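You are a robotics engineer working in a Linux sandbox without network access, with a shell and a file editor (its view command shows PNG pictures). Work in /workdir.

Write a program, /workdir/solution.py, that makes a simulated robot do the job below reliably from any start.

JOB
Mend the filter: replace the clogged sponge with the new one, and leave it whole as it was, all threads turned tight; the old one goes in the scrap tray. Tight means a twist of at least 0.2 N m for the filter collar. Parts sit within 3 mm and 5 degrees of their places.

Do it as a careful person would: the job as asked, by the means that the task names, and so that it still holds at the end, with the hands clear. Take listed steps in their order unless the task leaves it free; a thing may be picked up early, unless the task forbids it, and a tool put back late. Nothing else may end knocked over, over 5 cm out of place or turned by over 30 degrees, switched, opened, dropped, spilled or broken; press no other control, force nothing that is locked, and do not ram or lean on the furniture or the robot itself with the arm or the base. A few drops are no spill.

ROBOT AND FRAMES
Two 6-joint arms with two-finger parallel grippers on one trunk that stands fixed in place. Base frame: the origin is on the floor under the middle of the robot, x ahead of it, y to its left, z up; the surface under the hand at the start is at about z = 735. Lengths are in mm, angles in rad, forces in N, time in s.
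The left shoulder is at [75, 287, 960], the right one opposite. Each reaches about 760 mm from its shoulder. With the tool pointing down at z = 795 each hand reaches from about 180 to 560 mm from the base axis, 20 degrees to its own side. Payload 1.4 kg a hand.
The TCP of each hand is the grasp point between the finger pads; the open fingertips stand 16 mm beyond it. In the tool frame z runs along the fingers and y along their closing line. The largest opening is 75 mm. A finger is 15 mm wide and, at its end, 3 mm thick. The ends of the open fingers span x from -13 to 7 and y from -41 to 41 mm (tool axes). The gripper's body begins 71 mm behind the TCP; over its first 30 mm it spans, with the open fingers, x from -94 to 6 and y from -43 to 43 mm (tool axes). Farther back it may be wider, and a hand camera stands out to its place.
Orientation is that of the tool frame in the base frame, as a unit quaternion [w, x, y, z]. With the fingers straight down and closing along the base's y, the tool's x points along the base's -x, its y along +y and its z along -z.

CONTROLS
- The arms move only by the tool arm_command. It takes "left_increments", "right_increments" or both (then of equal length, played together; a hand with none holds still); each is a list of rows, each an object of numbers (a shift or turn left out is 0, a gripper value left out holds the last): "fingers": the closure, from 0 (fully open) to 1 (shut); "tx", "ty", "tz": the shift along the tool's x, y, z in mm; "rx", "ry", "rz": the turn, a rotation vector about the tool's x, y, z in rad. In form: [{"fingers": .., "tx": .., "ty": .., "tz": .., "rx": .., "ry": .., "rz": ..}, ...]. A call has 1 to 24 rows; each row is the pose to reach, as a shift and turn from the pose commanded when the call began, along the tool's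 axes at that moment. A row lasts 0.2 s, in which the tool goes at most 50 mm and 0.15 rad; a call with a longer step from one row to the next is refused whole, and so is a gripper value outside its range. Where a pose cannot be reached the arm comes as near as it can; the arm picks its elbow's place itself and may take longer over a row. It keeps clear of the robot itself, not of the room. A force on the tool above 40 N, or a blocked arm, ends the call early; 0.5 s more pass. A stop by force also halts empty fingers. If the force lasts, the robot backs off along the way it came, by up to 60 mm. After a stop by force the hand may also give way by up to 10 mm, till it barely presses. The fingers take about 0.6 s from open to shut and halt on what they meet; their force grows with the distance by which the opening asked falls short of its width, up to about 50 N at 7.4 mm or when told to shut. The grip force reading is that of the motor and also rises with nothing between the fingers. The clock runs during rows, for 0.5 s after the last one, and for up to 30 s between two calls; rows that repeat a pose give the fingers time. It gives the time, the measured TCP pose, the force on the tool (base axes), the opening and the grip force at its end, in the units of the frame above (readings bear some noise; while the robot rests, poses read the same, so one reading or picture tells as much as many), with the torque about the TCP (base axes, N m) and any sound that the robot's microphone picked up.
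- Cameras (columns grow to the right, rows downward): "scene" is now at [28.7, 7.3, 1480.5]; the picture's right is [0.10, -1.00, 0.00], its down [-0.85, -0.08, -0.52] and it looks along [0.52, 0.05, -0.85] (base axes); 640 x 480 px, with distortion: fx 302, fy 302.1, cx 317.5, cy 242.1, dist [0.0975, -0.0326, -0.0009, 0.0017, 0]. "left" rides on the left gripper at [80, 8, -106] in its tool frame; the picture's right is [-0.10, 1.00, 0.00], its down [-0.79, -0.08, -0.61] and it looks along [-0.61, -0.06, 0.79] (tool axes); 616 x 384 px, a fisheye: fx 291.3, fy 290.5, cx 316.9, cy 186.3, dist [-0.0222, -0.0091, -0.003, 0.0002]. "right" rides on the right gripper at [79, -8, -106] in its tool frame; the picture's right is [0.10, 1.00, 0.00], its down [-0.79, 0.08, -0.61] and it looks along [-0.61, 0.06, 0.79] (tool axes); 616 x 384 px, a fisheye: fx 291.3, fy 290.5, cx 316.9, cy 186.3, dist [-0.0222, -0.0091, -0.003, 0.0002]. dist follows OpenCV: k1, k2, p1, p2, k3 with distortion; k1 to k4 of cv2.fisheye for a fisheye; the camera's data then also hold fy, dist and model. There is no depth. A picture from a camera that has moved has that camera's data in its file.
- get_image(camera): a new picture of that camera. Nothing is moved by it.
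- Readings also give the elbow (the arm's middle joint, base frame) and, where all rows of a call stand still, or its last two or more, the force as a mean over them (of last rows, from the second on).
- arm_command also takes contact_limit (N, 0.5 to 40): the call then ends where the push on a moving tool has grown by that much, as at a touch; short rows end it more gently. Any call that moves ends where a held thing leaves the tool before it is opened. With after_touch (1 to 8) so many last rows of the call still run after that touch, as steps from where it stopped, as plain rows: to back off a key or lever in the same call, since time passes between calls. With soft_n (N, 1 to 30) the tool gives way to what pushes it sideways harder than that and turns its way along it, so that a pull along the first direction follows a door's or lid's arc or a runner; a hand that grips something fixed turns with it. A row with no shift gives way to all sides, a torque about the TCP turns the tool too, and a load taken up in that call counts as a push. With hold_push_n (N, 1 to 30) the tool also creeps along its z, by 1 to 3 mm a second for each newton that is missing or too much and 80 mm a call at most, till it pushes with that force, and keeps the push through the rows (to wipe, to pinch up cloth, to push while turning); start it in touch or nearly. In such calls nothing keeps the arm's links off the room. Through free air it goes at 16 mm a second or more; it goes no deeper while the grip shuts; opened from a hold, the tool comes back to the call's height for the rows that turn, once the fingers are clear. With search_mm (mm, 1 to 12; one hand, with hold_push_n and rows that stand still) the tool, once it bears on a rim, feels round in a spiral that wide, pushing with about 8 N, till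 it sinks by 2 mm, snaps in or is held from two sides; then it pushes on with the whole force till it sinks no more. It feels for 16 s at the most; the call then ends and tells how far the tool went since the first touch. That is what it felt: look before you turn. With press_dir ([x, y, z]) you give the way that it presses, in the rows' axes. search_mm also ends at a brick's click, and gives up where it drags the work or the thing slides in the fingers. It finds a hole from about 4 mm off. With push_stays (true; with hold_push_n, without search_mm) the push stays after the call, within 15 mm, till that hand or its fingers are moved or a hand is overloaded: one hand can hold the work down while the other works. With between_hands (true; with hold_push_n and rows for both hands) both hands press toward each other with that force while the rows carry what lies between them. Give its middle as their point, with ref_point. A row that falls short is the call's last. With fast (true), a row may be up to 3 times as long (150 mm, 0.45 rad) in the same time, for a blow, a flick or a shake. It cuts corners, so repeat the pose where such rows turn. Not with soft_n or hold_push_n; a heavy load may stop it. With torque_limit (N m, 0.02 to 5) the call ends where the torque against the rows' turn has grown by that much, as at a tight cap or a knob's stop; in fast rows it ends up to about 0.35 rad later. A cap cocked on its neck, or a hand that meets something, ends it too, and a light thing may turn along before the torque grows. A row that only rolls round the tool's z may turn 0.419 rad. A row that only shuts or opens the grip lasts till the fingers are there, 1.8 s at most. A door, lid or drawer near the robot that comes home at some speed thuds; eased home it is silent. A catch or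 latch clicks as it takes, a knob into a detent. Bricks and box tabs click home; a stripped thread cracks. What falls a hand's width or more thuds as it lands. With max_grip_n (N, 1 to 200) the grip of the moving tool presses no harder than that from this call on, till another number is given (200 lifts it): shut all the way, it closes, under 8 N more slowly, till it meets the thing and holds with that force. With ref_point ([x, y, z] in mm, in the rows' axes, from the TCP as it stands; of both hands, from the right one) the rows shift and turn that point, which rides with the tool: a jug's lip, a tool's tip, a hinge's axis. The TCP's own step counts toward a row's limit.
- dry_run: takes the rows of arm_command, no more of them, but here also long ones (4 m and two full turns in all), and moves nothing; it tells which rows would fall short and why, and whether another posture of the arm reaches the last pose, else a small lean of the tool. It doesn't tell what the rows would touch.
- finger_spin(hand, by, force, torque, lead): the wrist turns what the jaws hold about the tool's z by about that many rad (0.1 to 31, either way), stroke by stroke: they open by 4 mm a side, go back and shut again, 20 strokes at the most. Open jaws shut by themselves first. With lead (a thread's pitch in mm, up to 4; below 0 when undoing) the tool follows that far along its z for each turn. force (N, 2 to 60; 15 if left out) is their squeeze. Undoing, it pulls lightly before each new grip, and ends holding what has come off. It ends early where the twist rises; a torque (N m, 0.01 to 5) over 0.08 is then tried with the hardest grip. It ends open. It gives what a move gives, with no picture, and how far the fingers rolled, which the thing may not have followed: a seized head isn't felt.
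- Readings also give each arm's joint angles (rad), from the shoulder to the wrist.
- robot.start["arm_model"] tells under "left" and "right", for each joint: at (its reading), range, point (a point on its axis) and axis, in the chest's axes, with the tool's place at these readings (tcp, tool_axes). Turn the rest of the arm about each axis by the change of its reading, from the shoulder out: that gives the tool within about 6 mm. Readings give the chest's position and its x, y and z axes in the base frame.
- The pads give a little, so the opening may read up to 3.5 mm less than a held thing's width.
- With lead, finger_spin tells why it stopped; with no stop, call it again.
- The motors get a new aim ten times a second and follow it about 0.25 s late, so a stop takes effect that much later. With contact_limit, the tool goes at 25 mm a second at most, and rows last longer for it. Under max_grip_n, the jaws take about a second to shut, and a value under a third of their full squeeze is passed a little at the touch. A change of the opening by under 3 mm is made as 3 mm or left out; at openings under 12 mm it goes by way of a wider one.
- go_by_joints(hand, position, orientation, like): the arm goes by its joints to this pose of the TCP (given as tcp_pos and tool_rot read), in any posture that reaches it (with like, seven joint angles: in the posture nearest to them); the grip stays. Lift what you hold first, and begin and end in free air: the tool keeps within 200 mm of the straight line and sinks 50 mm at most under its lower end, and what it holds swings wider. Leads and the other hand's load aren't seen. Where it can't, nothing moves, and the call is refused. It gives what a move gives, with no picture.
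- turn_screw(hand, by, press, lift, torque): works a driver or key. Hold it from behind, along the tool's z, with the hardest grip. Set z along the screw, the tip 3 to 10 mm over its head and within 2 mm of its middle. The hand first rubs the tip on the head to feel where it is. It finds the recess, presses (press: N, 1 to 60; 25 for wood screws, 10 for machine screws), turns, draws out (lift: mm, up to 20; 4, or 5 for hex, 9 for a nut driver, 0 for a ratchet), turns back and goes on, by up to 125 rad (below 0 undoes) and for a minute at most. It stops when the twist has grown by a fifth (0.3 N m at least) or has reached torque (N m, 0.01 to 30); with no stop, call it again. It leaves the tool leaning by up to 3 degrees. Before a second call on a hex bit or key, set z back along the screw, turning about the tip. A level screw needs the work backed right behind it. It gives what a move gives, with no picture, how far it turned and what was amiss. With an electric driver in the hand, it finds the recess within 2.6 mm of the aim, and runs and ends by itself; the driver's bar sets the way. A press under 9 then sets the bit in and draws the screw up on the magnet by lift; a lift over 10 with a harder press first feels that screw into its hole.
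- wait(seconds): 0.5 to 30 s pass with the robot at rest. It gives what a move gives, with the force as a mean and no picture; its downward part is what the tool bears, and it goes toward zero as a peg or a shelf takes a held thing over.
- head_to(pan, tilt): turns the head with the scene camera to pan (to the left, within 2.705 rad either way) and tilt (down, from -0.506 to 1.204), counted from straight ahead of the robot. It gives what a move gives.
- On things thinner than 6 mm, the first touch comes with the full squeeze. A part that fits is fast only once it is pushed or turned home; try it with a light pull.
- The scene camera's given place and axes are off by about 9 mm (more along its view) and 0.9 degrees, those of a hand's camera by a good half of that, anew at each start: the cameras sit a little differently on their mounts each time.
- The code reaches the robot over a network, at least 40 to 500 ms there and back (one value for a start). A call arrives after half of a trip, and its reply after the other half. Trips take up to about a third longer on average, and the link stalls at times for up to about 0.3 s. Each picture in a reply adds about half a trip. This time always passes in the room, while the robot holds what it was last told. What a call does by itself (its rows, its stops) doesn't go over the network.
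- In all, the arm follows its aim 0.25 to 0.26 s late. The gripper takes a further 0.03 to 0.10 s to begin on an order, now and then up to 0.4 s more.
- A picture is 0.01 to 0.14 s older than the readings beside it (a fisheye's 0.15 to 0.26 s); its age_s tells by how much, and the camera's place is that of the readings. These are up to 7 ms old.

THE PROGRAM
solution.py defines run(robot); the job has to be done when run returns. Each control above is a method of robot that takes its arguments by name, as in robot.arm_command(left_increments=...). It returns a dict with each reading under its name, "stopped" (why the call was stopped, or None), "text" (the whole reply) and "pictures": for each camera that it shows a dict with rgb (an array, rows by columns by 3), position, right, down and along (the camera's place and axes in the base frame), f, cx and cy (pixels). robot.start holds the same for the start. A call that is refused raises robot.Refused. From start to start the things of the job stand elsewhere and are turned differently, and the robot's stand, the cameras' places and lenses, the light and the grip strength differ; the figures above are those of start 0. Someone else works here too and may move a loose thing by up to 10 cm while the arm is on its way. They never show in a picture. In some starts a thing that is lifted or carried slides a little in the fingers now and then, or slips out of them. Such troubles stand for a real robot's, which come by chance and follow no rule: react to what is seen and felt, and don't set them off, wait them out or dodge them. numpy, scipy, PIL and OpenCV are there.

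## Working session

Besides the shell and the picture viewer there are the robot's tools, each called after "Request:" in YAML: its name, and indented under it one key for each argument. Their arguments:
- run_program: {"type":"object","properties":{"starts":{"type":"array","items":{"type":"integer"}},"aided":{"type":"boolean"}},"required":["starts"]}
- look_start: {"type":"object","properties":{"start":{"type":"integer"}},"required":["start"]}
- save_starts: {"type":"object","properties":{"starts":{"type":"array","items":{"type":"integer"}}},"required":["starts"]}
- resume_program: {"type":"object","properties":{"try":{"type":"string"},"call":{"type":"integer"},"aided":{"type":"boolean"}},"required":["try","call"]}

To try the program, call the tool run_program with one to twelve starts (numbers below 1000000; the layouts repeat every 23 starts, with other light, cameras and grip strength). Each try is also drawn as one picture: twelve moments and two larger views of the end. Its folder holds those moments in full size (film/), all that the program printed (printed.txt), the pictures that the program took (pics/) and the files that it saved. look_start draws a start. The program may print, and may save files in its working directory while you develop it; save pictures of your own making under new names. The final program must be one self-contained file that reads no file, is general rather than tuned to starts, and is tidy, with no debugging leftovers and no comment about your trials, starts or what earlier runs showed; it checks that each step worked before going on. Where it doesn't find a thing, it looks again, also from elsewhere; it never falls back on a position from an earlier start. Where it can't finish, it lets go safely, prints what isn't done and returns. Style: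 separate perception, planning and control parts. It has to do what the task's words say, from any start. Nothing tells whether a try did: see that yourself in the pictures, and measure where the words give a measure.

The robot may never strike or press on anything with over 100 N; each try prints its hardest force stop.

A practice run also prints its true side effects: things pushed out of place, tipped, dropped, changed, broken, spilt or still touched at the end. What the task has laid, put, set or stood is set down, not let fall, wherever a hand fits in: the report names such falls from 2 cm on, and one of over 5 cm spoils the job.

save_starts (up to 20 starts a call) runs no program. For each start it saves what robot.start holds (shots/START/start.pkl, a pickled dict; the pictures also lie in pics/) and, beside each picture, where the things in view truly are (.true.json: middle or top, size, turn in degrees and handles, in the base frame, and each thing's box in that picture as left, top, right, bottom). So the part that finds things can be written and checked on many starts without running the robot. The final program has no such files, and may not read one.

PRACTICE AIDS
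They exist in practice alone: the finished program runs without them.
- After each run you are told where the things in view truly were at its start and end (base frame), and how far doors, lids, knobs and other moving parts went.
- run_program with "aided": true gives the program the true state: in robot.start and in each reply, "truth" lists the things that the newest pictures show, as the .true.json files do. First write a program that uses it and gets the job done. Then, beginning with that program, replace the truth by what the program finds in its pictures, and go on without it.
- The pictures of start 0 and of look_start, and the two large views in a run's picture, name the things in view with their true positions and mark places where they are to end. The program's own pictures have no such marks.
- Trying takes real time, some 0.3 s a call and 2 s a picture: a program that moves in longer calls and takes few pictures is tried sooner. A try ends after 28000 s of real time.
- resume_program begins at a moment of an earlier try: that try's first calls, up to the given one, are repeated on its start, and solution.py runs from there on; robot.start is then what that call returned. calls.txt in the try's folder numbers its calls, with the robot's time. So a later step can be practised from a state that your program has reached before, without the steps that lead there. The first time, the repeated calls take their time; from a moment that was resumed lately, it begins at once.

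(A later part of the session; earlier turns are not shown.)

```bash
cd /workdir && cat src/f_room.py expbase.py exp1.py dev.py mont.py
```

```text
# =============================================================================
# Planning: what the arms take up, and what is in their way
# =============================================================================

def beads(start, end, radius, count):
    return [(*point, radius) for point in np.linspace(start, end, count)]


# Spheres (x, y, z, radius) in tool axes; a finger's y counts from its pad.
FINGER_BEADS = np.array(
    [(2, 1.5, 12, 4), (-4, 1.5, 12, 4), (1, 2.5, 3, 5), (-10, 2.5, 3, 5)] + beads((0, 4, -9), (-19, 4, -9), 6, 3)
    + beads((-2, 7, -23), (-28, 7, -23), 8, 3) + beads((-4, 10, -39), (-48, 10, -39), 11, 4)
    + beads((-6, 13, -56), (-88, 13, -56), 14, 5))
HAND_BEADS = np.array(
    [bead for y in (-31, -10, 10, 31) for bead in beads((-6, y, -73), (-92, y, -73), 13, 5)]
    + [(-82, 0, -94, 18)] + beads((-44, 0, -95), (-44, 0, -175), 33, 4)
    + beads((0, 0, -116), (66, 0, -116), 11, 5) + [(86, 0, -113, 22)])


def arm_beads(kinematics, q, opening):
    """Spheres (x, y, z, radius) that cover the hand, the wrist and both long links."""
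    tool, points, axes = kinematics.chain(q)
    fingers = FINGER_BEADS + (0, opening / 2, 0, 0)
    hand = np.vstack([fingers, fingers * (1, -1, 1, 1), HAND_BEADS])
    hand[:, :3] = tool.apply(hand[:, :3])
    wrist = tool.apply((-44, 0, -168))
    links = (beads(wrist + 58 * axes[4], wrist + 80 * axes[4], 40, 2)
             + beads(points[3] - 15 * axes[3], points[3] + 15 * axes[3], 38, 2)
             + beads(points[3], points[2], 42, 7)[1:] + beads(points[2], points[1], 52, 5))
    return np.vstack([hand, links])


def bead_gap(first, second):
    return float((cdist(first[:, :3], second[:, :3]) - first[:, 3:] - second[:, 3]).min())


def box_gap(local, half):
    """Distance from points to a box round the origin; below zero inside it."""
    out = np.abs(local) - half
    return np.linalg.norm(np.maximum(out, 0), axis=1) + np.minimum(out.max(axis=1), 0)


def body_gap(spheres, body):
    local = body.pose.local(spheres[:, :3])
    radial = np.hypot(local[:, 0], local[:, 1])
    return min(float((box_gap(np.column_stack([radial, local[:, 2] - (low + high) / 2]), (radius, (high - low) / 2))
                      - spheres[:, 3]).min()) for radius, low, high, _ in body.shape)
import glob,pickle,sys
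for f in sorted(glob.glob('/workdir/src/[a-y]_*.py')): exec(compile(open(f).read(),f,'exec'))
np.set_printoptions(precision=1,suppress=True,linewidth=220)
DBG=open('dbg.txt','w'); LOG=[]; OV=[0]
def say(*a): print(f'[{len(LOG)-1}]',*a,file=DBG,flush=True)
_call=Link.call
def call(self,control,**k):
    o=_call(self,control,**k); LOG.append((control,k,o))
    if o['stopped']: say('STOPPED',control,o['stopped'])
    extra=[l for l in o['text'].split('\n') if not l.startswith(('left_','right_','time','chest','head pan','taken','left joints','right joints','stops so'))]
    if extra: say('TEXT',extra)
    return o
Link.call=call
def tr(L,names=('filter foot','lift tube','filter collar','clogged sponge','new sponge')):
    return ' '.join(f"{t['name'].split()[t['name'][0] in 'fl']}{[int(x) for x in t['centre']]}y{t['yaw']:.0f}t{t['tilt']}" for t in L.readings.get('truth',[]) if t['name'] in names)
def rep(a,tag=''):
    say(tag,a.name,a.tool.p,'lead',1000*a.lead,'F',a.force,'T',(100*a.torque).round(),'w',a.opening,a.link.readings[a.name+'_grasp_force'])
def overlay(view,bodies,tag=''):
    from PIL import Image,ImageDraw
    im=Image.fromarray((255*(view.rgb/255)**0.75).astype('uint8')).resize((view.width*2,view.height*2),Image.BICUBIC); d=ImageDraw.Draw(im)
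    for b,c in zip(bodies,['red','yellow','cyan','magenta']*3):
        for u,v in (view.project(b.pose.apply(b.outline(view,[o for o in bodies if o is not b])[0]))+.5)*2: d.rectangle([u-.5,v-.5,u+.5,v+.5],fill=c)
    if view.fisheye: im=im.rotate(180)
    im.save(f'ov_{len(LOG)-1:03d}{tag}.jpg',quality=90)
def wrap_run(main):
    def run(robot):
        LOG.append(('start',{},robot.start))
        try: main(Link(robot))
        finally: pickle.dump(LOG,open('log.pkl','wb'))
    return run
WHOLE=FOOT+lifted(OLD_SPONGE,40)+lifted(COLLAR,90)+lifted(TUBE,108)
def look(a,shape,pose,slack=50,cal=True):
    v=a.view(); b=Body(shape,pose)
    if slack>12: b.acquire(v,slack).fit(v,15,0.07)
    b.fit(v,5,0.04); overlay(v,[b])
    was=b.pose
    if cal: b.pose=a.calibrate(b.pose,0.008,1.5)
    say('look',a.name,was.p,np.degrees(was.axis[:2]),'->',b.pose.p,np.degrees(b.pose.axis[:2]),'q%.2f'%b.quality,b.count,'off',1000*a.offset,tr(a.link,('filter foot',)))
    return b.pose
def mountcal(a):
    a.mount,q=calibrate_mount(a.mount,[(a.link.robot.start['pictures'][a.name],75),(a.link.picture(a.name),75)]); say('mount',a.mount.p,q)
def azim(a,p): d=p-a.kinematics.shoulder; return np.arctan2(d[1],d[0])
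def frame(p,yaw,tx,ty,a):
    v=turn(UP*a)@np.array([tx,ty,0]); return tool_frame(p,a+yaw,norm(v),np.arctan2(v[1],v[0]))
def err(a): return a.kinematics.forward(a.q+a.lead).gap(a.kinematics.forward(a.q))[0]
def rep(a,tag=''):
    say(tag,a.name,a.tool.p,'lead',(1000*a.lead).round(),'e%.0f'%err(a),'F',a.force,'T',(100*a.torque).round(),'w',a.opening,a.link.readings[a.name+'_grasp_force'])
exec(open('/workdir/expbase.py').read())
POST=[(9,104,122,'dark')]
NOTUBE=FOOT+lifted(OLD_SPONGE,40)+lifted(COLLAR,90)
def tube_off(L):
    l=Arm(L,'left'); r=Arm(L,'right')
    F=np.array([t for t in L.robot.start['truth'] if t['name']=='filter foot'][0]['centre'])-(0,0,61)
    al,ar=azim(l,F),azim(r,F)
    l.move(tool_frame(F-heading(al)*190+UP*250,al,0.15),35); mountcal(l)
    r.move(tool_frame(F-heading(ar)*220+UP*250,ar,0.15),35); mountcal(r)
    Fl=look(l,WHOLE,Pose(F))
    Fr=look(r,WHOLE,Pose(F))
    def hp(d,z): return frame(Fr.p+heading(ar-2.88)*d+UP*z,-0.77,0.34,0.45,ar).raised(-16)
    r.move(hp(120,130)); Fr=look(r,WHOLE,Fr)
    r.move(hp(65,60),fingers=1); Fr=look(r,WHOLE,Fr,20)
    r.settle(hp(47,32)); Fr=look(r,WHOLE,Fr,10)
    r.follow(r.line(hp(45,10),4))
    qr=r.q.copy()
    r.play([qr+r.straining(-UP*f,q=qr) for f in (5,10,15,17,17)]); rep(r)
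    l.move(tool_frame(Fl.p+UP*240-heading(al)*40,al,0.2),fingers=0.4); Fl=look(l,WHOLE,Fl,20)
    g=lambda z: tool_frame(Fl.p+UP*z,al,0.15)
    l.move(g(215)); l.settle(g(180)); Fl=look(l,WHOLE,Fl,10)
    l.settle(g(180))
    l.set_fingers(0,200); rep(l,'grip')
    ql=l.q.copy(); z0=l.tool.p[2]; held=l.tool.inverse()*Fl.raised(108)
    for f in (22,28,34,40,46):
        fs=[min(f,x) for x in (14,25,36,46)]+[f,f]+[max(14,f-11),max(14,f-22),14]
        hs=[max(17,0.8*x) for x in fs[1:]+[14]]; hs=[17+min(h-17,9*(i+1)) for i,h in enumerate(hs)]
        cl=[ql+l.straining(UP*x,q=ql) for x in fs]; cr=[qr+r.straining(-UP*x,q=qr) for x in hs]
        o=L.call('arm_command',left_increments=l._rows(cl,None),right_increments=r._rows(cr,None))
        l.lead=cl[-1]-l.q; r.lead=cr[-1]-r.q
        rep(l,f'f{f}'); rep(r); say(tr(L,('filter foot',)))
        if o['stopped'] or l.tool.p[2]-z0>25: break
    r.play([qr]*2); r.move(hp(70,60)); r.move(tool_frame(F-heading(ar)*230+UP*250,ar,0.15),35,fingers=0)
    say(tr(L))
    v=l.view(); b=Body(TUBE,l.tool*held).fit(v,5,0.08); overlay(v,[b]); held2=l.tool.inverse()*b.pose
    say('held',held.p,held2.p,np.degrees(held.axis),np.degrees(held2.axis),b.quality); held=held2
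    spot=Pose((400,270,744)); a=azim(l,spot.p)
    def put(z):
        T=tool_frame(spot.p,a,0.15); T=Pose(T.p,swing((T*held).axis,UP)@T.R); return T.shifted(spot.p+UP*z-(T*held).p)
    l.move(put(150)); l.move(put(30)); l.settle(put(10)); l.follow(l.line(put(-4),3)); rep(l,'down'); say(tr(L,('lift tube',)))
    l.set_fingers(45); l.move(l.tool.shifted(UP*70)); say(tr(L,('lift tube',)))
    l.move(tool_frame(Fl.p+UP*200-heading(al)*40,al,0.2),fingers=0); Fl=look(l,NOTUBE,Fl,20)
    return l,r,Fl,al,ar
def stroke(l,poses,force,moment=0):
    path=[]; q=l.q
    for T in poses: q=l.solve(T,q)[0]; path.append(q)
    P=np.vstack([l.q,path]); lead=np.zeros(6); cmds=[]
    for i in range(1,len(P)):
        ahead=P[min(i+1,len(P)-1)]-P[max(i-1,1)]
        lead=np.clip(ahead/(0.3*DEAD_BAND),-1,1)*DEAD_BAND
        cmds.append(P[i]+lead+l.straining(force,UP*moment,P[i]))
    return l.play(cmds+[cmds[-1]])

def put_down(l,held,spot,tilt=0.2,z=0):
    a=azim(l,spot)
    def put(h):
        T=tool_frame(spot,a,tilt); T=Pose(T.p,swing((T*held).axis,UP)@T.R); return T.shifted(spot+UP*h-(T*held).p)
    l.move(put(150)); l.move(put(30)); l.settle(put(10)); l.follow(l.line(put(-4),3)); rep(l,'down')
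    l.set_fingers(75); l.move(l.tool.shifted(UP*90))
def collar_off(L,l,Fl,al):
    names=('filter foot','filter collar'); z=107; zs=[]
    F0=Fl.p.copy()
    g=lambda yaw,z,p: tool_frame(p+UP*z,al+yaw,0.25)
    for k in range(12):
        l.move(g(-1.4,z+14,Fl.p),fingers=0); v=l.view(); b=Body(FOOT+lifted(OLD_SPONGE,40),Fl).fit(v,5,0.03); Fl=b.pose
        c=Body(COLLAR,Fl.raised(z-17)).fit(v,3,0.005); overlay(v,[b,c]); h=Fl.local(c.pose.p); z=h[2]+17; zs.append(h[2]); say('collar',h,c.quality,b.quality)
        l.settle(g(-1.4,z,Fl.p)); l.set_fingers(0,200); rep(l,'grip')
        if k>2 and zs[-1]-zs[-3]<1.0: break
        f=15 if k==0 else 8
        p0=Fl.p
        stroke(l,[g(-1.4+2.8*s,z,p0+(F0-p0)*(1,1,0)*s) for s in np.linspace(0,1,26)],-UP*f); rep(l,'turned'); say(tr(L,names))
        q=l.q.copy(); l.play([q]*2); l.set_fingers(75); Fl=Pose(np.r_[l.tool.p[:2],Fl.p[2]])
    held=l.tool.inverse()*c.pose
    l.move(l.tool.shifted(UP*45),8); say(tr(L,names))
    v=l.view(); b=Body(COLLAR,l.tool*held).fit(v,4,0.08); overlay(v,[b]); held=l.tool.inverse()*b.pose; say('held',held.p,held.axis,b.quality)
    put_down(l,held,np.array([390,170,744.])); say(tr(L,names))
    return Fl
import glob,pickle,json,sys
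import numpy as np
from PIL import Image, ImageDraw
from mont import mont
np.set_printoptions(precision=2,suppress=True,linewidth=200)
for f in sorted(glob.glob('/workdir/src/[a-y]_*.py')): exec(compile(open(f).read(),f,'exec'))
def draw(view,bodies,s=3,box=None,extra=(),gam=0.75,rot=False,size=None):
    px=[view.project(b.pose.apply(b.outline(view,[o for o in bodies if o is not b])[0])) for b in bodies]+[np.atleast_2d(e) for e in extra]
    A=np.vstack(px) if px else np.zeros((0,2))
    if box is None:
        if len(A)==0: box=(0,0,view.width,view.height)
        else:
            c=(A.min(0)+A.max(0))/2; h=(A.max(0)-A.min(0)).max()/2+12; box=tuple(int(v) for v in np.r_[c-h,c+h])
    if size: s=size/(box[2]-box[0])
    im=Image.fromarray((255*(view.rgb/255)**gam).astype('uint8')).crop(box); im=im.resize((int(im.width*s),int(im.height*s)),Image.BICUBIC)
    d=ImageDraw.Draw(im)
    for P,c in zip(px,['red','yellow','cyan','magenta']*5):
        for u,v in (P-box[:2]+0.5)*s: d.rectangle([u-.5,v-.5,u+.5,v+.5],fill=c)
    return np.array(im.rotate(180) if rot else im)
def loadlog(d): return pickle.load(open(d+'/log.pkl','rb'))
def pics(log,cam=None):
    last={}
    for i,(n,k,o) in enumerate(log):
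        last.update(o)
        for c,p in o.get('pictures',{}).items():
            if cam is None or c in cam: yield i,c,p,dict(last)
def truth(o): return {t['name']:t for t in o.get('truth',[])}
def shot(s):
    d=pickle.load(open(f'shots/{s}/start.pkl','rb')); T={}
    for c in ['scene','left','right']:
        for t in json.load(open(f'shots/{s}/pics/000_{c}.true.json'))['things']: T[t['name']]=t
    return d,T
def toolpose(o,h):
    q=o[h+'_tool_rot']; return Pose(o[h+'_tcp_pos'],Rotation.from_quat([*q[1:],q[0]]).as_matrix())
def nominal(h):
    s=1 if h=='left' else -1
    R=np.array([[-0.0976*s,0.9952,0],[-0.7873,-0.0772*s,-0.6117],[-0.6088,-0.0597*s,0.7911]]).T
    return Pose([79.5,8*s,-105.9],Rotation.from_matrix(R).as_matrix())
def campose(p): return Pose(p['position'],Rotation.from_matrix(np.column_stack([p['right'],p['down'],p['along']])).as_matrix())
import sys
from PIL import Image, ImageDraw
def mont(files,out='tmp/m.png',cols=3,scale=1.0,crop=None,rot=False):
    ims=[]
    for f in files:
        im=Image.open(f).convert('RGB') if isinstance(f,str) else Image.fromarray(f)
        if crop: im=im.crop(crop)
        if rot: im=im.rotate(180)
        im=im.resize((int(im.width*scale),int(im.height*scale)),Image.LANCZOS)
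        if isinstance(f,str): ImageDraw.Draw(im).text((3,3),f.split('/')[-1],fill=(255,255,0))
        ims.append(im)
    w=max(i.width for i in ims);h=max(i.height for i in ims)
    W=Image.new('RGB',(w*min(cols,len(ims)),h*((len(ims)+cols-1)//cols)))
    for i,im in enumerate(ims): W.paste(im,(w*(i%cols),h*(i//cols)))
    W.save(out)
if __name__=='__main__':
    mont(sys.argv[3:],cols=int(sys.argv[1]),scale=float(sys.argv[2]))
```

View /workdir/start0/pics/000_scene.png

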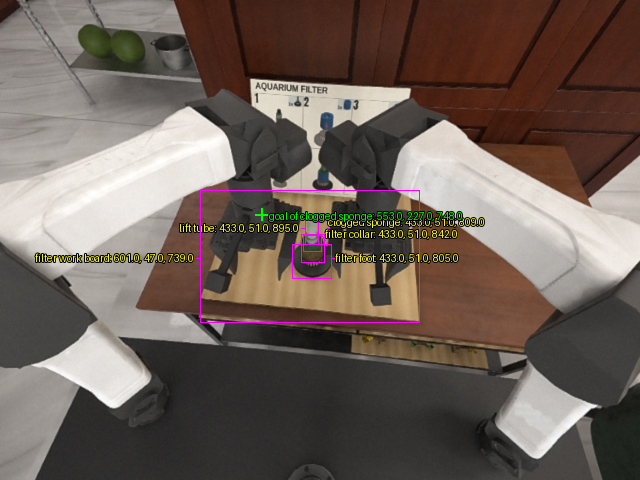

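```bash
cd /workdir && cat solution.py an4.py py && ls runs/015_start0 runs/015_start0/film && cat runs/015_start0/dbg.txt | cut -c1-220 && cat runs/015_start0/calls.txt | tail -5 && ls runs/*.png runs/015* | head -80
```

```text
exec(open('/workdir/exp1.py').read())
def main(L):
    l,r,Fl,al,ar=tube_off(L)
    Fl=collar_off(L,l,Fl,al)
    S=FOOT+lifted(OLD_SPONGE,40)
    l.move(tool_frame(Fl.p+UP*150-heading(al)*30,al,0.3)); Fl=look(l,S,Fl,20)
    g=lambda z: tool_frame(Fl.p+UP*z,al,0.25)
    l.move(g(100)); l.settle(g(76)); Fl=look(l,S,Fl,10); l.settle(g(76)); l.set_fingers(0,15); rep(l,'sponge')
    held=l.tool.inverse()*Fl.raised(40)
    for z in (90,110,140,180): l.move(g(z),6); rep(l); say(tr(L,('filter foot','clogged sponge')))
    L.picture('left')
    put_down(l,held,np.array([540,222,748.]),0.3); say(tr(L))
    l.move(tool_frame(Fl.p+UP*200-heading(al)*30,al,0.3)); Fl=look(l,FOOT,Fl,20)
    l.move(tool_frame(Fl.p+UP*120-heading(al)*50,al,0.7)); Fl=look(l,FOOT,Fl,20)
    l.move(tool_frame(Fl.p+UP*110-heading(al)*40,al,1.0)); Fl=look(l,FOOT,Fl,20)
    l.move(tool_frame(Fl.p+UP*160-heading(al)*10,al,0.25)); Fl=look(l,FOOT,Fl,20)
    L.picture('right');L.picture('scene'); say(tr(L))
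run=wrap_run(main)
from dev import *
import time
from scipy.optimize import minimize
WHOLE=FOOT+lifted(OLD_SPONGE,40)+lifted(COLLAR,90)+lifted(TUBE,108)
st,T=shot(0); chest=Pose(st["chest position"], np.array(st["chest axes"]).T)
KK={h:Kinematics(st['arm_model'][h],chest) for h in ('left','right')}
def az(K,p): d=p-K.shoulder; return np.arctan2(d[1],d[0])
def ik(K,T):
    a=az(K,T.p); return K.inverse(T,[-a,0.6,1.6,0.7,1.57,0],0.03)
def comp(K,q,p):
    t,P,X=K.chain(q); J=np.cross(X,p-P); lead=J[:,2]/1000/STIFFNESS
    return norm(np.cross(X,t.p-P).T@lead),lead
def frame(p,yaw,tx,ty,a):
    v=turn(UP*a)@np.array([tx,ty,0]); return tool_frame(p,a+yaw,norm(v),np.arctan2(v[1],v[0]))
for s in map(int,sys.argv[1:]):
  F=np.array(shot(s)[1]['filter foot']['centre'])-(0,0,61); body=Body(WHOLE,Pose(F))
  for hn,pn in (('right','left'),('left','right')):
    H,P=KK[hn],KK[pn]; ah,ap=az(H,F),az(P,F)
    def ev(x,full=False):
        tip=F+heading(ah+x[0])*45+UP*12
        Th=frame(tip,x[1],x[2],x[3],az(H,tip)).raised(-16); qh,mh=ik(H,Th)
        Tp=frame(F+UP*180,x[4],x[5],x[6],ap); qp,mp=ik(P,Tp); qp2,mp2=ik(P,Tp.shifted(UP*30))
        bh=arm_beads(H,qh,0); bp=arm_beads(P,qp,44)
        g1=body_gap(bh,Body(WHOLE[1:],Pose(F))); g2=bead_gap(bh,bp)
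        ch,lh=comp(H,qh,tip); cp,lp=comp(P,qp,Tp.p)
        # sideways tilt about tool x spoils the grip on the tube
        skew=abs(Tp.R[2,1])
        c=ch+cp+0.2*(mh+mp+mp2)+0.3*max(0,8-g1)+0.1*max(0,25-g2)+10*skew
        if full: print(s,hn,'holds',x,'c %.2f %.2f gaps %.0f %.0f miss %.0f %.0f %.0f'%(ch,cp,g1,g2,mh,mp,mp2),1000*lh,1000*lp)
        return c
    rng=np.random.default_rng(0); res=[]
    for k in range(250):
        x=np.r_[rng.uniform(-np.pi,np.pi),rng.uniform(-2,2),rng.uniform(0,0.7),rng.uniform(-.5,.5),0,0.3,0]; res.append((ev(x),x))
    res.sort(key=lambda r:r[0]); out=[]
    for c,x in res[:4]:
        r=minimize(ev,x,method='Nelder-Mead',options=dict(maxfev=400,initial_simplex=np.vstack([x,x+0.15*np.eye(7)]))); out.append((r.fun,r.x))
    for c,x in sorted(out,key=lambda r:r[0])[:3]: ev(x,True)
#!/bin/bash
cd /workdir; OMP_NUM_THREADS=1 OPENBLAS_NUM_THREADS=1 PYTHONPATH=/workdir:$PYTHONPATH exec python3 "$@"
runs/015_start0:
calls.txt
dbg.txt
film
film.png
log.pkl
ov_005.jpg
ov_006.jpg
ov_008.jpg
ov_010.jpg
ov_014.jpg
ov_018.jpg
ov_021.jpg
ov_030.jpg
ov_039.jpg
ov_041.jpg
ov_051.jpg
ov_062.jpg
ov_072.jpg
ov_082.jpg
ov_088.jpg
ov_097.jpg
ov_102.jpg
ov_119.jpg
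ov_121.jpg
ov_123.jpg
ov_125.jpg
pics
printed.txt
solution.py

runs/015_start0/film:
00_0s.png
01_20s.png
02_33s.png
03_51s.png
04_70s.png
05_86s.png
06_104s.png
07_124s.png
08_150s.png
09_178s.png
10_198s.png
11_219s.png
[2] mount [  83.7    5.8 -108.3] 0.8338501698108641
[4] mount [ 76.7  -6.8 -97.8] 0.8284715287594161
[5] look left [454.7  29.7 757.1] [-4.   1.9] -> [426.2  44.9 743.6] [-0.6  0.2] q0.80 205 off [-0.9  1.3  0.5 65.1 -9.   1.7] foot[433, 51, 805]y-52t0
[6] look right [431.7  69.6 746.9] [-0.3 -1.4] -> [428.   59.  743.8] [-0.1 -0.1] q0.79 218 off [ 0.  -3.2 -0.7 22.3 12.4 -1.9] foot[433, 51, 805]y-52t0
[8] look right [430.3  55.7 745.4] [-1.3 -0.6] -> [430.5  52.9 744. ] [-0.2 -0.1] q0.80 238 off [-0.  -3.4 -2.4 28.  17.4 34.3] foot[433, 51, 805]y-52t0
[10] look right [429.1  54.9 745.2] [-0.2 -0.1] -> [429.9  55.5 744.4] [-0.1 -0.1] q0.74 373 off [-0.   1.8 -8.1 28.9 17.  35.1] foot[433, 51, 805]y-52t0
[14] look right [429.8  55.9 744.7] [-0.4 -0.3] -> [430.   55.9 744.4] [-0.2 -0.2] q0.68 340 off [ -0.    3.5 -10.6  30.8  17.7  37.9] foot[433, 51, 805]y-52t0
[16]  right [405.    5.4 770.4] lead [  1.  86.  45.  20. 160. -35.] e75 F [-5.5 -1.5 19.3] T [  8. -19.  -7.] w 0.0 38.3
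[18] look left [422.   40.8 745.7] [-1.1  0.9] -> [418.8  42.3 744.5] [-0.5  0.4] q0.77 267 off [ -0.1  15.9 -19.3  83.8 -10.4  -4.7] foot[433, 51, 805]y-52t0
[21] look left [418.   42.  742.8] [-0.5  0.4] -> [416.   43.6 743.7] [-0.3  0.3] q0.76 313 off [  0.   12.9 -17.8  89.9  -9.9  -4.9] foot[433, 52, 805]y-52t0
[23] grip left [416.2  44.2 922.7] lead [ 3.  6.  7. -7.  5.  4.] e4 F [-3.5  2.4 -0.3] T [2. 1. 5.] w 20.2 50.3
[24] f22 left [417.3  44.3 926.3] lead [  1. -73. -28.   1.  -2.   1.] e41 F [ -0.3  -0.1 -12.1] T [  6. -12.   0.] w 20.2 49.6
[24]  right [405.    5.7 770.5] lead [  1.  83.  49.  16. 163. -37.] e75 F [-5.2 -3.1 18.2] T [  6. -16. -10.] w 0.0 38.0
[24] foot[433, 51, 805]y-53t0
[25] f28 left [417.2  44.  926.4] lead [  1. -71. -33.   5.  -1.   1.] e41 F [ -3.8   3.4 -14.3] T [  7. -20.   4.] w 20.2 49.4
[25]  right [404.9   6.1 770.6] lead [  1.  80.  57.   8. 166. -34.] e75 F [-2.3 -1.9 18.9] T [ 5. -8. -3.] w 0.0 38.7
[25] foot[433, 51, 805]y-53t0
[26] TEXT ['heard: pop']
[26] f34 left [426.9  37.  975.5] lead [ 0.  5. 32. -6. -3.  1.] e13 F [ 1.7 -0.8  1.3] T [ 3. -3.  5.] w 20.2 50.2
[26]  right [405.    6.3 770.4] lead [  1.  78.  58.   8. 168. -36.] e75 F [-2.6 -2.7 17.3] T [ 8. -4. -1.] w 0.0 38.2
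[26] foot[434, 52, 805]y-53t0
[29] TEXT ['right hand out of reach, approached as far as the arm can: row 3 (row 3: the arm would meet the other arm; short by 13.0 mm and 0.052 rad)']
[29] foot[434, 52, 805]y-53t0 new[517, -157, 769]y90t0 collar[434, 52, 842]y-53t0 tube[446, 43, 946]y-54t7 clogged[434, 52, 809]y-53t0
[30] held [11.  -0.4 70.1] [10.7  0.1 73. ] [ -8.   -0.  -56.7] [-10.7  -0.7 -56.3] 0.6286888064538805
[35] down left [397.2 271.2 816.7] lead [ 1. 11. 13. -7. -0.  2.] e8 F [-0.3  0.9  4. ] T [ 4. 12. -3.] w 19.8 49.4
[35] tube[412, 274, 787]y-27t2
[37] tube[413, 273, 786]y-27t0
[39] look left [418.3  44.9 743.5] [-0.1  0.4] -> [417.9  45.9 743.7] [-0.1  0.3] q0.82 226 off [  0.   12.3 -17.8  92.2  -8.6  -8.1] foot[434, 52, 805]y-53t0
[41] collar [ 0.2  0.6 90. ] 0.6181929919573533 0.7696781394301986
[42] TEXT ['left hand out of reach, approached as far as the arm can: row 4 (row 4: the arm would meet the other arm; short by 16.0 mm and 0.035 rad)']
[43] TEXT ['left hand out of reach, approached as far as the arm can: row 4 (row 4: the arm would meet the other arm; short by 9.0 mm and 0.017 rad)']
[44] TEXT ['left hand out of reach, approached as far as the arm can: row 4 (row 4: the arm would meet the other arm; short by 10.0 mm and 0.017 rad)']
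[45] grip left [424.2  42.5 861.6] lead [  2.   5.   7.  13. -13. -10.] e8 F [ 4.5 -1.7  1.6] T [14. 35. 17.] w 39.1 49.6
[46] TEXT ['left hand out of reach, approached as far as the arm can: row 1 (row 1: the arm would meet the other arm; short by 25.0 mm and 0.052 rad)']
[47] turned left [422.7  41.5 861.2] lead [  -7.  151.  -24.  149.  492. 2506.] e69 F [ 6.3 -2.3  4.2] T [-20. -32. -22.] w 38.9 50.5
[47] foot[443, 48, 805]y-50t0 collar[443, 48, 842]y-38t0
[48] TEXT ['left hand out of reach, approached as far as the arm can: row 9 (row 9: joint 6 at its end (1 is at the shoulder); short by 2.0 mm and 0.105 rad)']
[50] TEXT ['left hand out of reach, approached as far as the arm can: row 1 (row 1: joint 6 at its end (1 is at the shoulder); short by 6.0 mm and 0.122 rad)']
[51] collar [ 0.7 -0.1 90.1] 0.6014684617847348 0.7846891010312407
[55] grip left [408.9  66.2 853.4] lead [  2.   6.  11. -14.   2.  -8.] e5 F [-1.2  1.2  2.7] T [-20.   1.   5.] w 43.2 50.4
[56] TEXT ['left hand out of reach, approached as far as the arm can: row 23 (row 23: the arm would meet the other arm; short by 1.0 mm and 0.087 rad)']
[57] TEXT ['left hand out of reach, approached as far as the arm can: row 1 (row 1: the arm would meet the other arm; short by 1.0 mm and 0.105 rad)']
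[57] turned left [406.6  62.3 851.6] lead [ 13. 104. -68.  93.  41. 457.] e29 F [-5.2  7.4 12.3] T [-50.  -8. -13.] w 43.2 50.0
[57] foot[423, 70, 805]y-96t0 collar[423, 70, 843]y36t0
[58] TEXT ['left hand out of reach, approached as far as the arm can: row 1 (row 1: the arm would meet the other arm; short by 7.0 mm and 0.105 rad)']
[59] TEXT ["left hand out of reach, approached as far as the arm can: row 1 (row 1: the arm can't take that pose from this posture; short by 0.0 mm and 0.07 rad)"]
[62] collar [ 2.2  1.2 92.5] 0.5585629772433217 0.7129689469551667
[66] grip left [411.2  71.8 848.4] lead [ 1.  7.  6. -5. -4. -1.] e5 F [2.5 6.1 0.7] T [-2. 28. 29.] w 49.9 49.5
[67] TEXT ['left hand out of reach, approached as far as the arm can: row 10 (row 10: the arm would meet the other arm; short by 4.0 mm and 0.14 rad)']
[68] turned left [394.5  53.4 847.7] lead [ -15.  150. -174.  255.  381. 1869.] e26 F [1.1 5.2 4.7] T [ -86. -121.  -85.] w 50.6 50.1
[68] foot[415, 57, 805]y-58t0 collar[415, 58, 843]y74t0
[69] TEXT ['left hand out of reach, approached as far as the arm can: row 14 (row 14: joint 6 at its end (1 is at the shoulder); short by 2.0 mm and 0.122 rad)']
[71] TEXT ['left hand out of reach, approached as far as the arm can: row 1 (row 1: joint 6 at its end (1 is at the shoulder); short by 7.0 mm and 0.122 rad)']
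[72] collar [ 0.5  0.5 91.6] 0.5557995482314935 0.7556663455575925
[73] TEXT ['left hand out of reach, approached as far as the arm can: row 5 (row 5: the arm would meet the other arm; short by 3.0 mm and 0.035 rad)']
[74] TEXT ['left hand out of reach, approached as far as the arm can: row 1 (row 1: the arm would meet the other arm; short by 25.0 mm and 0.105 rad)']
[75] TEXT ['left hand out of reach, approached as far as the arm can: row 1 (row 1: the arm would meet the other arm; short by 26.0 mm and 0.105 rad)']
[76] grip left [405.5  42.6 892.8] lead [-22.  69.  50.  37. 131.   5.] e61 F [-2.1  1.  -2.4] T [7. 0. 7.] w 0.0 39.0
[77] TEXT ['left hand out of reach, approached as far as the arm can: row 6 (row 6: the arm would meet the other arm; short by 1.0 mm and 0.052 rad)']
[78] turned left [416.3  28.9 880.4] lead [  29.  196. -132.  292.  579. 2094.] e63 F [ 6.8 -2.9  1. ] T [ -9.   3. -14.] w 0.0 38.5
[78] foot[438, 116, 805]y-134t0 collar[438, 116, 843]y26t0
[79] TEXT ['left hand out of reach, approached as far as the arm can: row 12 (row 12: joint 6 at its end (1 is at the shoulder); short by 4.0 mm and 0.157 rad)']
[81] TEXT ['left hand out of reach, approached as far as the arm can: row 1 (row 1: joint 6 at its end (1 is at the shoulder); short by 5.0 mm and 0.122 rad)']
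[82] collar [-0.8 -1.1 92.8] 0.03140503566701624 0.10374597496683753
[83] TEXT ['left hand out of reach, approached as far as the arm can: row 5 (row 5: the arm would meet the other arm; short by 7.0 mm and 0.157 rad)']
[84] TEXT ['left hand out of reach, approached as far as the arm can: row 1 (row 1: the arm would meet the other arm; short by 6.0 mm and 0.105 rad)']
[85] TEXT ['left hand out of reach, approached as far as the arm can: row 1 (row 1: the arm would meet the other arm; short by 6.0 mm and 0.105 rad)']
[86] grip left [418.8  42.4 902.7] lead [ 1.  6.  4. 27.  3.  2.] e9 F [ 4.5 -1.7  1.1] T [ 2.  7. -4.] w 0.0 34.2
[87] foot[438, 116, 805]y-134t0 collar[438, 116, 843]y26t0
[88] held [ 2.4 -6.5 56.7] [-0.3  0.1 -1. ] 0.09149982034276284
[93] down left [381.2 177.2 796.7] lead [ 1.  6. 18. -7.  2.  1.] e9 F [1.2 0.2 1.8] T [-3.  1.  2.] w 0.0 34.1
[95] foot[433, 88, 805]y-133t0 collar[433, 88, 843]y28t0
[97] look left [415.8  81.2 744.5] [0.3 0.9] -> [416.7  82.6 744.5] [0.1 0.6] q0.77 198 off [  0.   10.9 -14.8  91.5  -8.3 -27.8] foot[433, 88, 805]y-133t0
[102] look left [415.9  82.  743.5] [-0.   0.5] -> [415.4  82.9 743.7] [-0.   0.4] q0.73 313 off [  0.    8.6 -11.8  91.9  -6.1 -27. ] foot[433, 88, 805]y-133t0
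[104] sponge left [415.1  82.7 819.7] lead [ 2.  7.  5. -4.  5.  6.] e5 F [-1.9  2.4  0.1] T [-5. -1. -8.] w 50.8 11.7
[105]  left [409.1  86.8 824.1] lead [  1. -21.  -7.   7.   0.   1.] e11 F [-4.5  2.7 -6.1] T [ -3. -10.  -1.] w 50.8 11.2
[105] foot[426, 91, 807]y-132t2 clogged[426, 92, 812]y133t2
[106]  left [411.3  85.5 838.3] lead [  1. -21.  -7.   7.  -0.  -1.] e11 F [ 1.4 -1.  -6.2] T [ 0. -5.  0.] w 50.6 10.8
[106] foot[428, 90, 820]y-131t2 clogged[428, 90, 825]y133t2
[107]  left [412.3  85.  871.5] lead [ -0. -21.  -7.   7.  -3.  -3.] e11 F [ 3.9 -1.2 -6.4] T [ 1. -6. -2.] w 50.6 10.8
[107] foot[429, 90, 852]y-131t2 clogged[429, 90, 857]y133t2
[108]  left [414.   84.2 918.6] lead [ -0. -18.  -7.   7.  -4.  -1.] e9 F [ 4.2 -1.9 -5.8] T [-3. -4.  1.] w 50.6 10.7
[108] foot[430, 89, 899]y-131t1 clogged[430, 89, 904]y133t1
[115] down left [552.6 219.1 797.3] lead [-5.  6. -1.  7.  5.  1.] e5 F [-1.1 -0.1 23.2] T [-88.  19.  13.] w 51.5 12.1
[117] foot[563, 221, 809]y-108t0 new[517, -157, 769]y90t0 collar[563, 221, 847]y53t0 tube[413, 273, 786]y-27t0 clogged[563, 222, 813]y152t0
[119] look left [437.5  68.4 759.6] [0.  0.2] -> [436.6  69.5 759. ] [0.  0.2] q0.03 131 off [  0.    4.7  -4.1  88.4  -4.4 -24. ] foot[562, 212, 809]y-109t0
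[121] look left [448.1  92.8 789.2] [-1.7  1.5] -> [446.4  94.7 788.1] [-1.6  1.2] q0.11 199 off [ -0.9   1.9   0.8  91.8  -5.3 -32.2] foot[562, 212, 809]y-109t0
[123] look left [432.9 122.2 808. ] [ 2.2 -0.4] -> [432.7 124.3 808. ] [ 1.9 -0.4] q0.22 197 off [ -4.7  -3.8  11.   83.2  -6.4 -36.3] foot[562, 212, 809]y-109t0
[125] look left [471.2 135.7 836.7] [ 0.8 -1.3] -> [472.1 133.1 836.5] [ 0.5 -1. ] q0.14 149 off [ -2.9  -6.2  16.5  74.5 -11.  -43. ] foot[562, 212, 809]y-109t0
[127] foot[562, 212, 809]y-109t0 new[517, -157, 769]y90t0 collar[562, 212, 847]y54t0 tube[413, 273, 786]y-27t0 clogged[562, 210, 813]y154t0
123 216.0 s get_image
124 218.9 s arm_command
125 219.0 s get_image
126 219.3 s get_image
127 219.4 s get_image
runs/015_start0:
calls.txt
dbg.txt
film
film.png
log.pkl
ov_005.jpg
ov_006.jpg
ov_008.jpg
ov_010.jpg
ov_014.jpg
ov_018.jpg
ov_021.jpg
ov_030.jpg
ov_039.jpg
ov_041.jpg
ov_051.jpg
ov_062.jpg
ov_072.jpg
ov_082.jpg
ov_088.jpg
ov_097.jpg
ov_102.jpg
ov_119.jpg
ov_121.jpg
ov_123.jpg
ov_125.jpg
pics
printed.txt
solution.pyls: cannot access 'runs/*.png': No such file or directory
```

View /workdir/runs/015_start0/film.png

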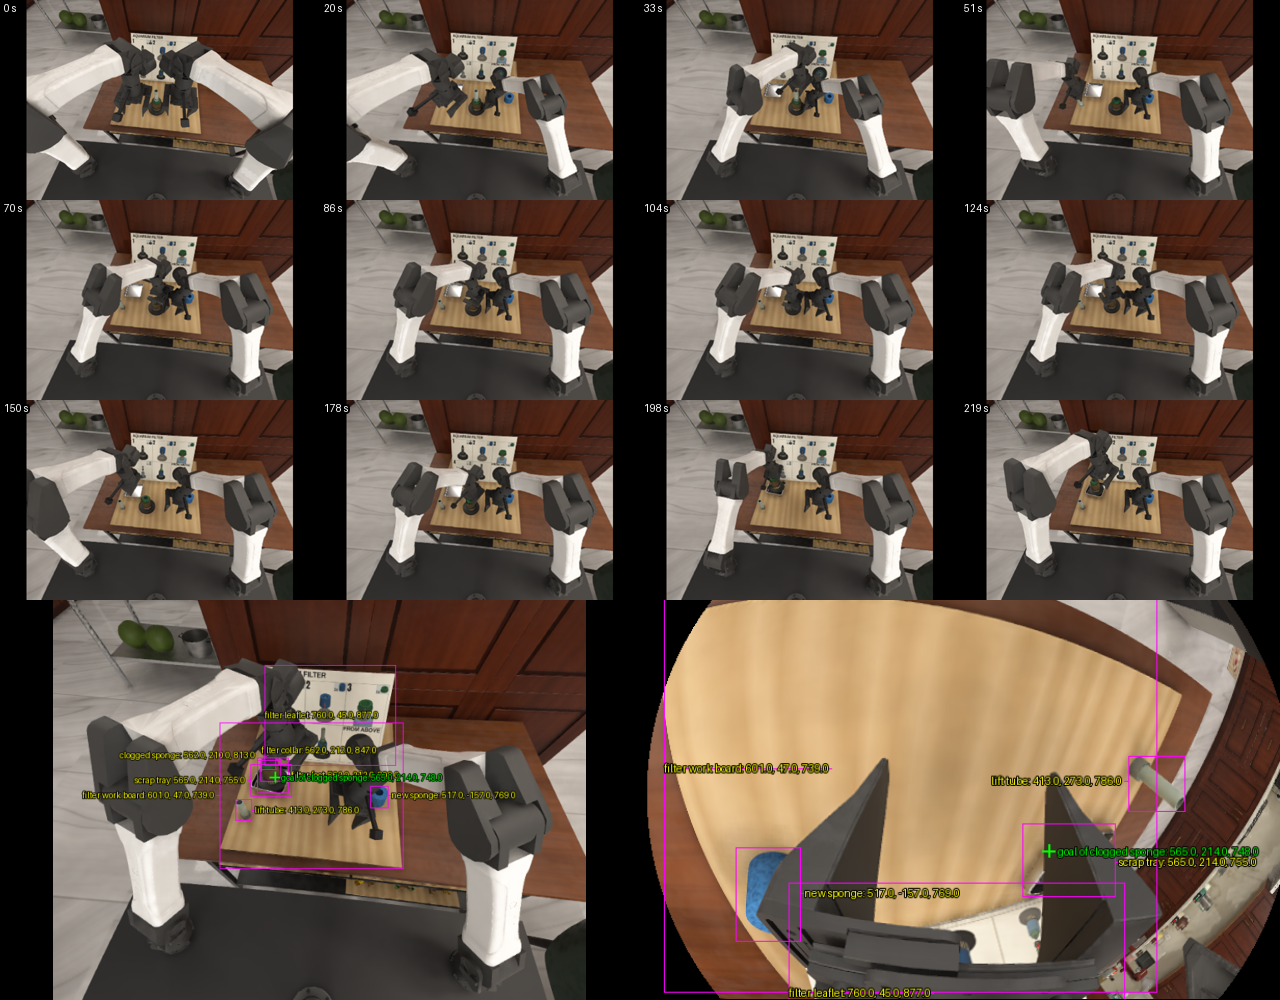

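```bash
cd /workdir && ls runs/*/pics/*scene* | head -50; cat runs/015_start0/printed.txt | cut -c1-300 | head -30; cat runs/014_start0/dbg.txt | cut -c1-200 | tail -60
```

```text
runs/002_start1/pics/000_scene.json
runs/002_start1/pics/000_scene.png
runs/004_start0/pics/000_scene.json
runs/004_start0/pics/000_scene.png
runs/004_start0/pics/004_scene.json
runs/004_start0/pics/004_scene.png
runs/004_start0/pics/034_scene.json
runs/004_start0/pics/034_scene.png
runs/005_start0/pics/000_scene.json
runs/005_start0/pics/000_scene.png
runs/005_start0/pics/095_scene.json
runs/005_start0/pics/095_scene.png
runs/005_start19/pics/000_scene.json
runs/005_start19/pics/000_scene.png
runs/005_start19/pics/098_scene.json
runs/005_start19/pics/098_scene.png
runs/006_start0/pics/000_scene.json
runs/006_start0/pics/000_scene.png
runs/006_start11/pics/000_scene.json
runs/006_start11/pics/000_scene.png
runs/007_start0/pics/000_scene.json
runs/007_start0/pics/000_scene.png
runs/007_start12/pics/000_scene.json
runs/007_start12/pics/000_scene.png
runs/007_start19/pics/000_scene.json
runs/007_start19/pics/000_scene.png
runs/008_start0/pics/000_scene.json
runs/008_start0/pics/000_scene.png
runs/008_start0/pics/116_scene.json
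runs/008_start0/pics/116_scene.png
runs/008_start12/pics/000_scene.json
runs/008_start12/pics/000_scene.png
runs/008_start12/pics/109_scene.json
runs/008_start12/pics/109_scene.png
runs/008_start19/pics/000_scene.json
runs/008_start19/pics/000_scene.png
runs/008_start19/pics/120_scene.json
runs/008_start19/pics/120_scene.png
runs/009_start0/pics/000_scene.json
runs/009_start0/pics/000_scene.png
runs/009_start0/pics/054_scene.json
runs/009_start0/pics/054_scene.png
runs/010_start0/pics/000_scene.json
runs/010_start0/pics/000_scene.png
runs/010_start0/pics/041_scene.json
runs/010_start0/pics/041_scene.png
runs/010_start0/pics/078_scene.json
runs/010_start0/pics/078_scene.png
runs/011_start0/pics/000_scene.json
runs/011_start0/pics/000_scene.png
[152] foot[470, 49, 805]y-24t0 collar[470, 49, 848]y32t0
[154] look left [445.5  44.9 739. ] [ 0.9 -0.6] -> [445.9  44.7 739.8] [ 0.7 -0.5] q0.78 225 off [ -0.2  -1.3   6.3  77.  -12.3 -13.5] foot[470, 49, 805]y-24t0
[155] collar [452.2  41.6 842.4] 0.7263356981222616 117.4111109001351
[158] [445.9  44.7 857.2] left [446.3  44.9 857.1] lead [ 2.  6.  7. -7.  5.  4.] e5 F [-6.6  4.8 -1. ] T [-1.  1. -1.] w 74.8 0.1
[159] grip left [446.9  45.  857.1] lead [ 3.  6.  7. -5.  3.  2.] e5 F [-7.6  6.4 -0.9] T [-3. -7. -3.] w 44.6 50.1
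[159] foot[467, 49, 805]y-24t0 collar[467, 49, 848]y32t0
[160] press left [447.3  44.1 855. ] lead [  0.  32.  38. -29. -22.   0.] e26 F [-9.7  6.5  4.6] T [ -9. -35.  -7.] w 44.6 50.4
[161] y0.9 q6 0.84 left [451.5  40.1 856.8] lead [-17.   7.  78. -43.   9.  16.] e26 F [ 4.5 -4.   9. ] T [ 12.  -5. -10.] w 44.6 49.9
[161] foot[469, 45, 805]y-21t0 collar[469, 45, 849]y134t0
[162] relax left [450.4  38.9 858.4] lead [ -3.  -2.  10. -11.   2.  -5.] e2 F [-10.9   6.   -3.3] T [-14. -12.  -2.] w 44.6 49.8
[163] lift left [456.4  34.8 872.1] lead [ -3. -50.  36. -10. -23.  -3.] e15 F [ 0.3 -0.4 -4.5] T [ -3. -10.  -1.] w 44.6 50.3
[163] foot[477, 40, 817]y-21t2 collar[476, 41, 861]y134t2
[165] foot[472, 44, 805]y-21t0 collar[472, 44, 849]y134t0
[167] look left [454.2  36.1 744.4] [-0. -0.] -> [454.2  36.1 744.3] [-0. -0.] q0.78 236 off [ -0.1  -0.9   6.   77.  -12.3 -12.7] foot[472, 44, 805]y-21t0
[168] collar [454.5  37.3 843.4] 0.7311929312203272 118.41538216119329
[171] [454.2  36.1 862.7] left [455.5  35.  860.7] lead [ 2.  6.  7. -7.  5.  4.] e5 F [ 4.1 -2.8  1. ] T [-1.  7. -3.] w 74.8 0.1
[172] grip left [455.1  35.4 860.3] lead [ 2.  8.  2. -5.  5.  6.] e4 F [ 5.4 -4.   2. ] T [-1. 12. -3.] w 44.2 50.2
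[172] foot[472, 44, 805]y-21t0 collar[472, 44, 849]y134t0
[173] press left [455.1  34.4 858.6] lead [  0.  40.  27. -23. -20.   2.] e27 F [ 8.8 -6.6  9.3] T [ 3. 24.  4.] w 44.2 50.0
[174] STOPPED arm_command stopped in row 11 (left hand): the force on the tool passed its limit at 40 N (the readings are from after the stop); the commanded pose is now the measured one
[174] TEXT ['stopped in row 11 (left hand): the force on the tool passed its limit at 40 N (the readings are from after the stop); the commanded pose is now the measured one']
[174] y0.9 q6 -0.04 left [488.8  13.4 864.8] lead [0. 0. 0. 0. 0. 0.] e0 F [-30.7  22.4  -0.3] T [-29. -36.   1.] w 43.7 48.3
[174] foot[491, 29, 805]y-34t0 collar[491, 29, 850]y-176t0
[175] STOPPED arm_command stopped in row 1 (left hand): the arm was blocked; the commanded pose is now the measured one
[175] TEXT ['stopped in row 1 (left hand): the arm was blocked; the commanded pose is now the measured one']
[175] relax left [479.   19.8 847.2] lead [0. 0. 0. 0. 0. 0.] e0 F [-7.8  5.1  4.5] T [-13. -16.  -4.] w 43.7 48.5
[176] lift left [473.6  25.3 847.4] lead [   1. -194.  183. -157.    4.   -0.] e60 F [ 5.1 -4.3 -7.2] T [ 7. 17.  3.] w 43.7 47.7
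[176] foot[506, 20, 835]y-34t5 collar[502, 22, 880]y-176t5
[178] foot[541, -3, 805]y-34t0 collar[541, -3, 850]y-175t0
[180] look left [461.6  27.8 750.6] [-5.7  3.5] -> [463.1  32.5 749.1] [-5.6  3.3] q0.09 169 off [ -9.7  11.3 -13.6  87.3 -11.3  -9.9] foot[541, -3, 805]y-34t0
[181] collar [455.   38.6 848.7] 0.0809781898057381 123.65228300260571
[184] [463.1  32.5 872.7] left [462.7  32.4 849.1] lead [ 2.  6.  7. -7.  5.  4.] e5 F [-3.9  3.2 -4.7] T [ 0. 10.  2.] w 74.8 0.1
[185] grip left [466.   30.2 855.9] lead [  3.  44. -39.  24.   5.   5.] e12 F [-0.3  0.6 -2.1] T [ 1.  4. -2.] w 0.0 36.5
[185] foot[541, -3, 805]y-34t0 collar[541, -3, 850]y-175t0
[186] press left [470.   25.6 853.6] lead [  0.  27.  57. -15. -18.  -2.] e28 F [-3.1  2.4 -2.4] T [10. -3.  5.] w 0.0 36.2
[187] y0.9 q6 0.84 left [469.1  31.  860.9] lead [ -7. -52. 154. -65.  19.  18.] e15 F [ 0.1  0.2 -2.4] T [-7.  2. -6.] w 0.0 36.3
[187] foot[541, -3, 805]y-34t0 collar[541, -3, 850]y-175t0
[188] relax left [477.   25.3 883.9] lead [-1. 49. -0. 22.  4. -3.] e26 F [ 0.6 -0.9  0.6] T [ 3. -6. -1.] w 0.0 36.1
[189] lift left [476.2  21.7 909.2] lead [ -0.   1.  69. -23.  -3.  -1.] e18 F [-3.4  1.5 -3.5] T [11.  2.  4.] w 0.0 35.9
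[189] foot[541, -3, 805]y-34t0 collar[541, -3, 850]y-175t0
[191] foot[541, -3, 805]y-34t0 collar[541, -3, 850]y-175t0
[192] STOPPED arm_command stopped in row 23 (left hand): the arm was blocked; the commanded pose is now the measured one
[192] TEXT ['stopped in row 23 (left hand): the arm was blocked; the commanded pose is now the measured one']
[193] look left [465.7  33.6 749.2] [-5.4  3.1] -> [467.8  38.8 748.2] [-5.3  2.8] q0.02 189 off [-20.5  18.5 -23.3  93.7  -9.9  -5.9] foot[541, -3, 805]y-34t0
[194] collar [457.6  45.4 853. ] 0.02900585550292067 127.99031139606439
[196] STOPPED arm_command stopped in row 2 (left hand): the arm was blocked (hand on something outside); the commanded pose is now the measured one
[196] TEXT ['left hand out of reach, approached as far as the arm can: row 1 (row 1: joint 4 at its end (1 is at the shoulder); short by 20.0 mm and 0.087 rad)', 'stopped in row 2 (left hand): the arm
[196] [467.8  38.8 876.2] left [491.2  20.7 829.1] lead [0. 0. 0. 0. 0. 0.] e0 F [ 0.6 -1.5 -2.5] T [ 9.  4. -1.] w 75.0 0.1
[197] grip left [504.2  10.3 847. ] lead [-0. 28. 15. 41.  1. -0.] e26 F [-4.   2.3 -1.9] T [-3. -7.  1.] w 0.0 32.4
[197] foot[557, -7, 805]y-32t0 collar[557, -7, 850]y-173t0
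[198] press left [502.    7.6 838. ] lead [ 0. 32. 32. 13. -6.  5.] e29 F [-13.9  11.2  -2.7] T [  3. -12.  -1.] w 0.0 32.2
[199] STOPPED arm_command stopped in row 3 (left hand): the force on the tool passed its limit at 40 N (the readings are from after the stop); the commanded pose is now the measured one
[199] TEXT ['stopped in row 3 (left hand): the force on the tool passed its limit at 40 N (the readings are from after the stop); the commanded pose is now the measured one']
[199] y0.9 q6 -0.83 left [483.6  21.2 814.2] lead [0. 0. 0. 0. 0. 0.] e0 F [ 3.6 -2.9 -1.7] T [10.  7.  6.] w 9.9 0.1
[199] foot[557, -7, 805]y-32t0 collar[557, -7, 850]y-173t0
[200] relax left [487.7  18.2 812.3] lead [ -0. -17.  26.   6.  -1.   1.] e5 F [ 8.6 -6.  -1.8] T [8. 6. 8.] w 0.0 0.0
[201] lift left [492.5  17.  841. ] lead [  1.   6. -40.  30.  20.   7.] e8 F [ 9.7 -7.  -0.6] T [ 2. 11.  6.] w 0.0 0.0
[201] foot[557, -7, 805]y-32t0 collar[557, -7, 850]y-173t0
[203] foot[570, -7, 805]y-33t0 collar[570, -7, 850]y-174t0
[206] foot[570, -7, 805]y-33t0 new[517, -157, 769]y90t0 collar[570, -7, 850]y-174t0 tube[416, 272, 786]y-27t0 clogged[572, -7, 809]y-11t0
```

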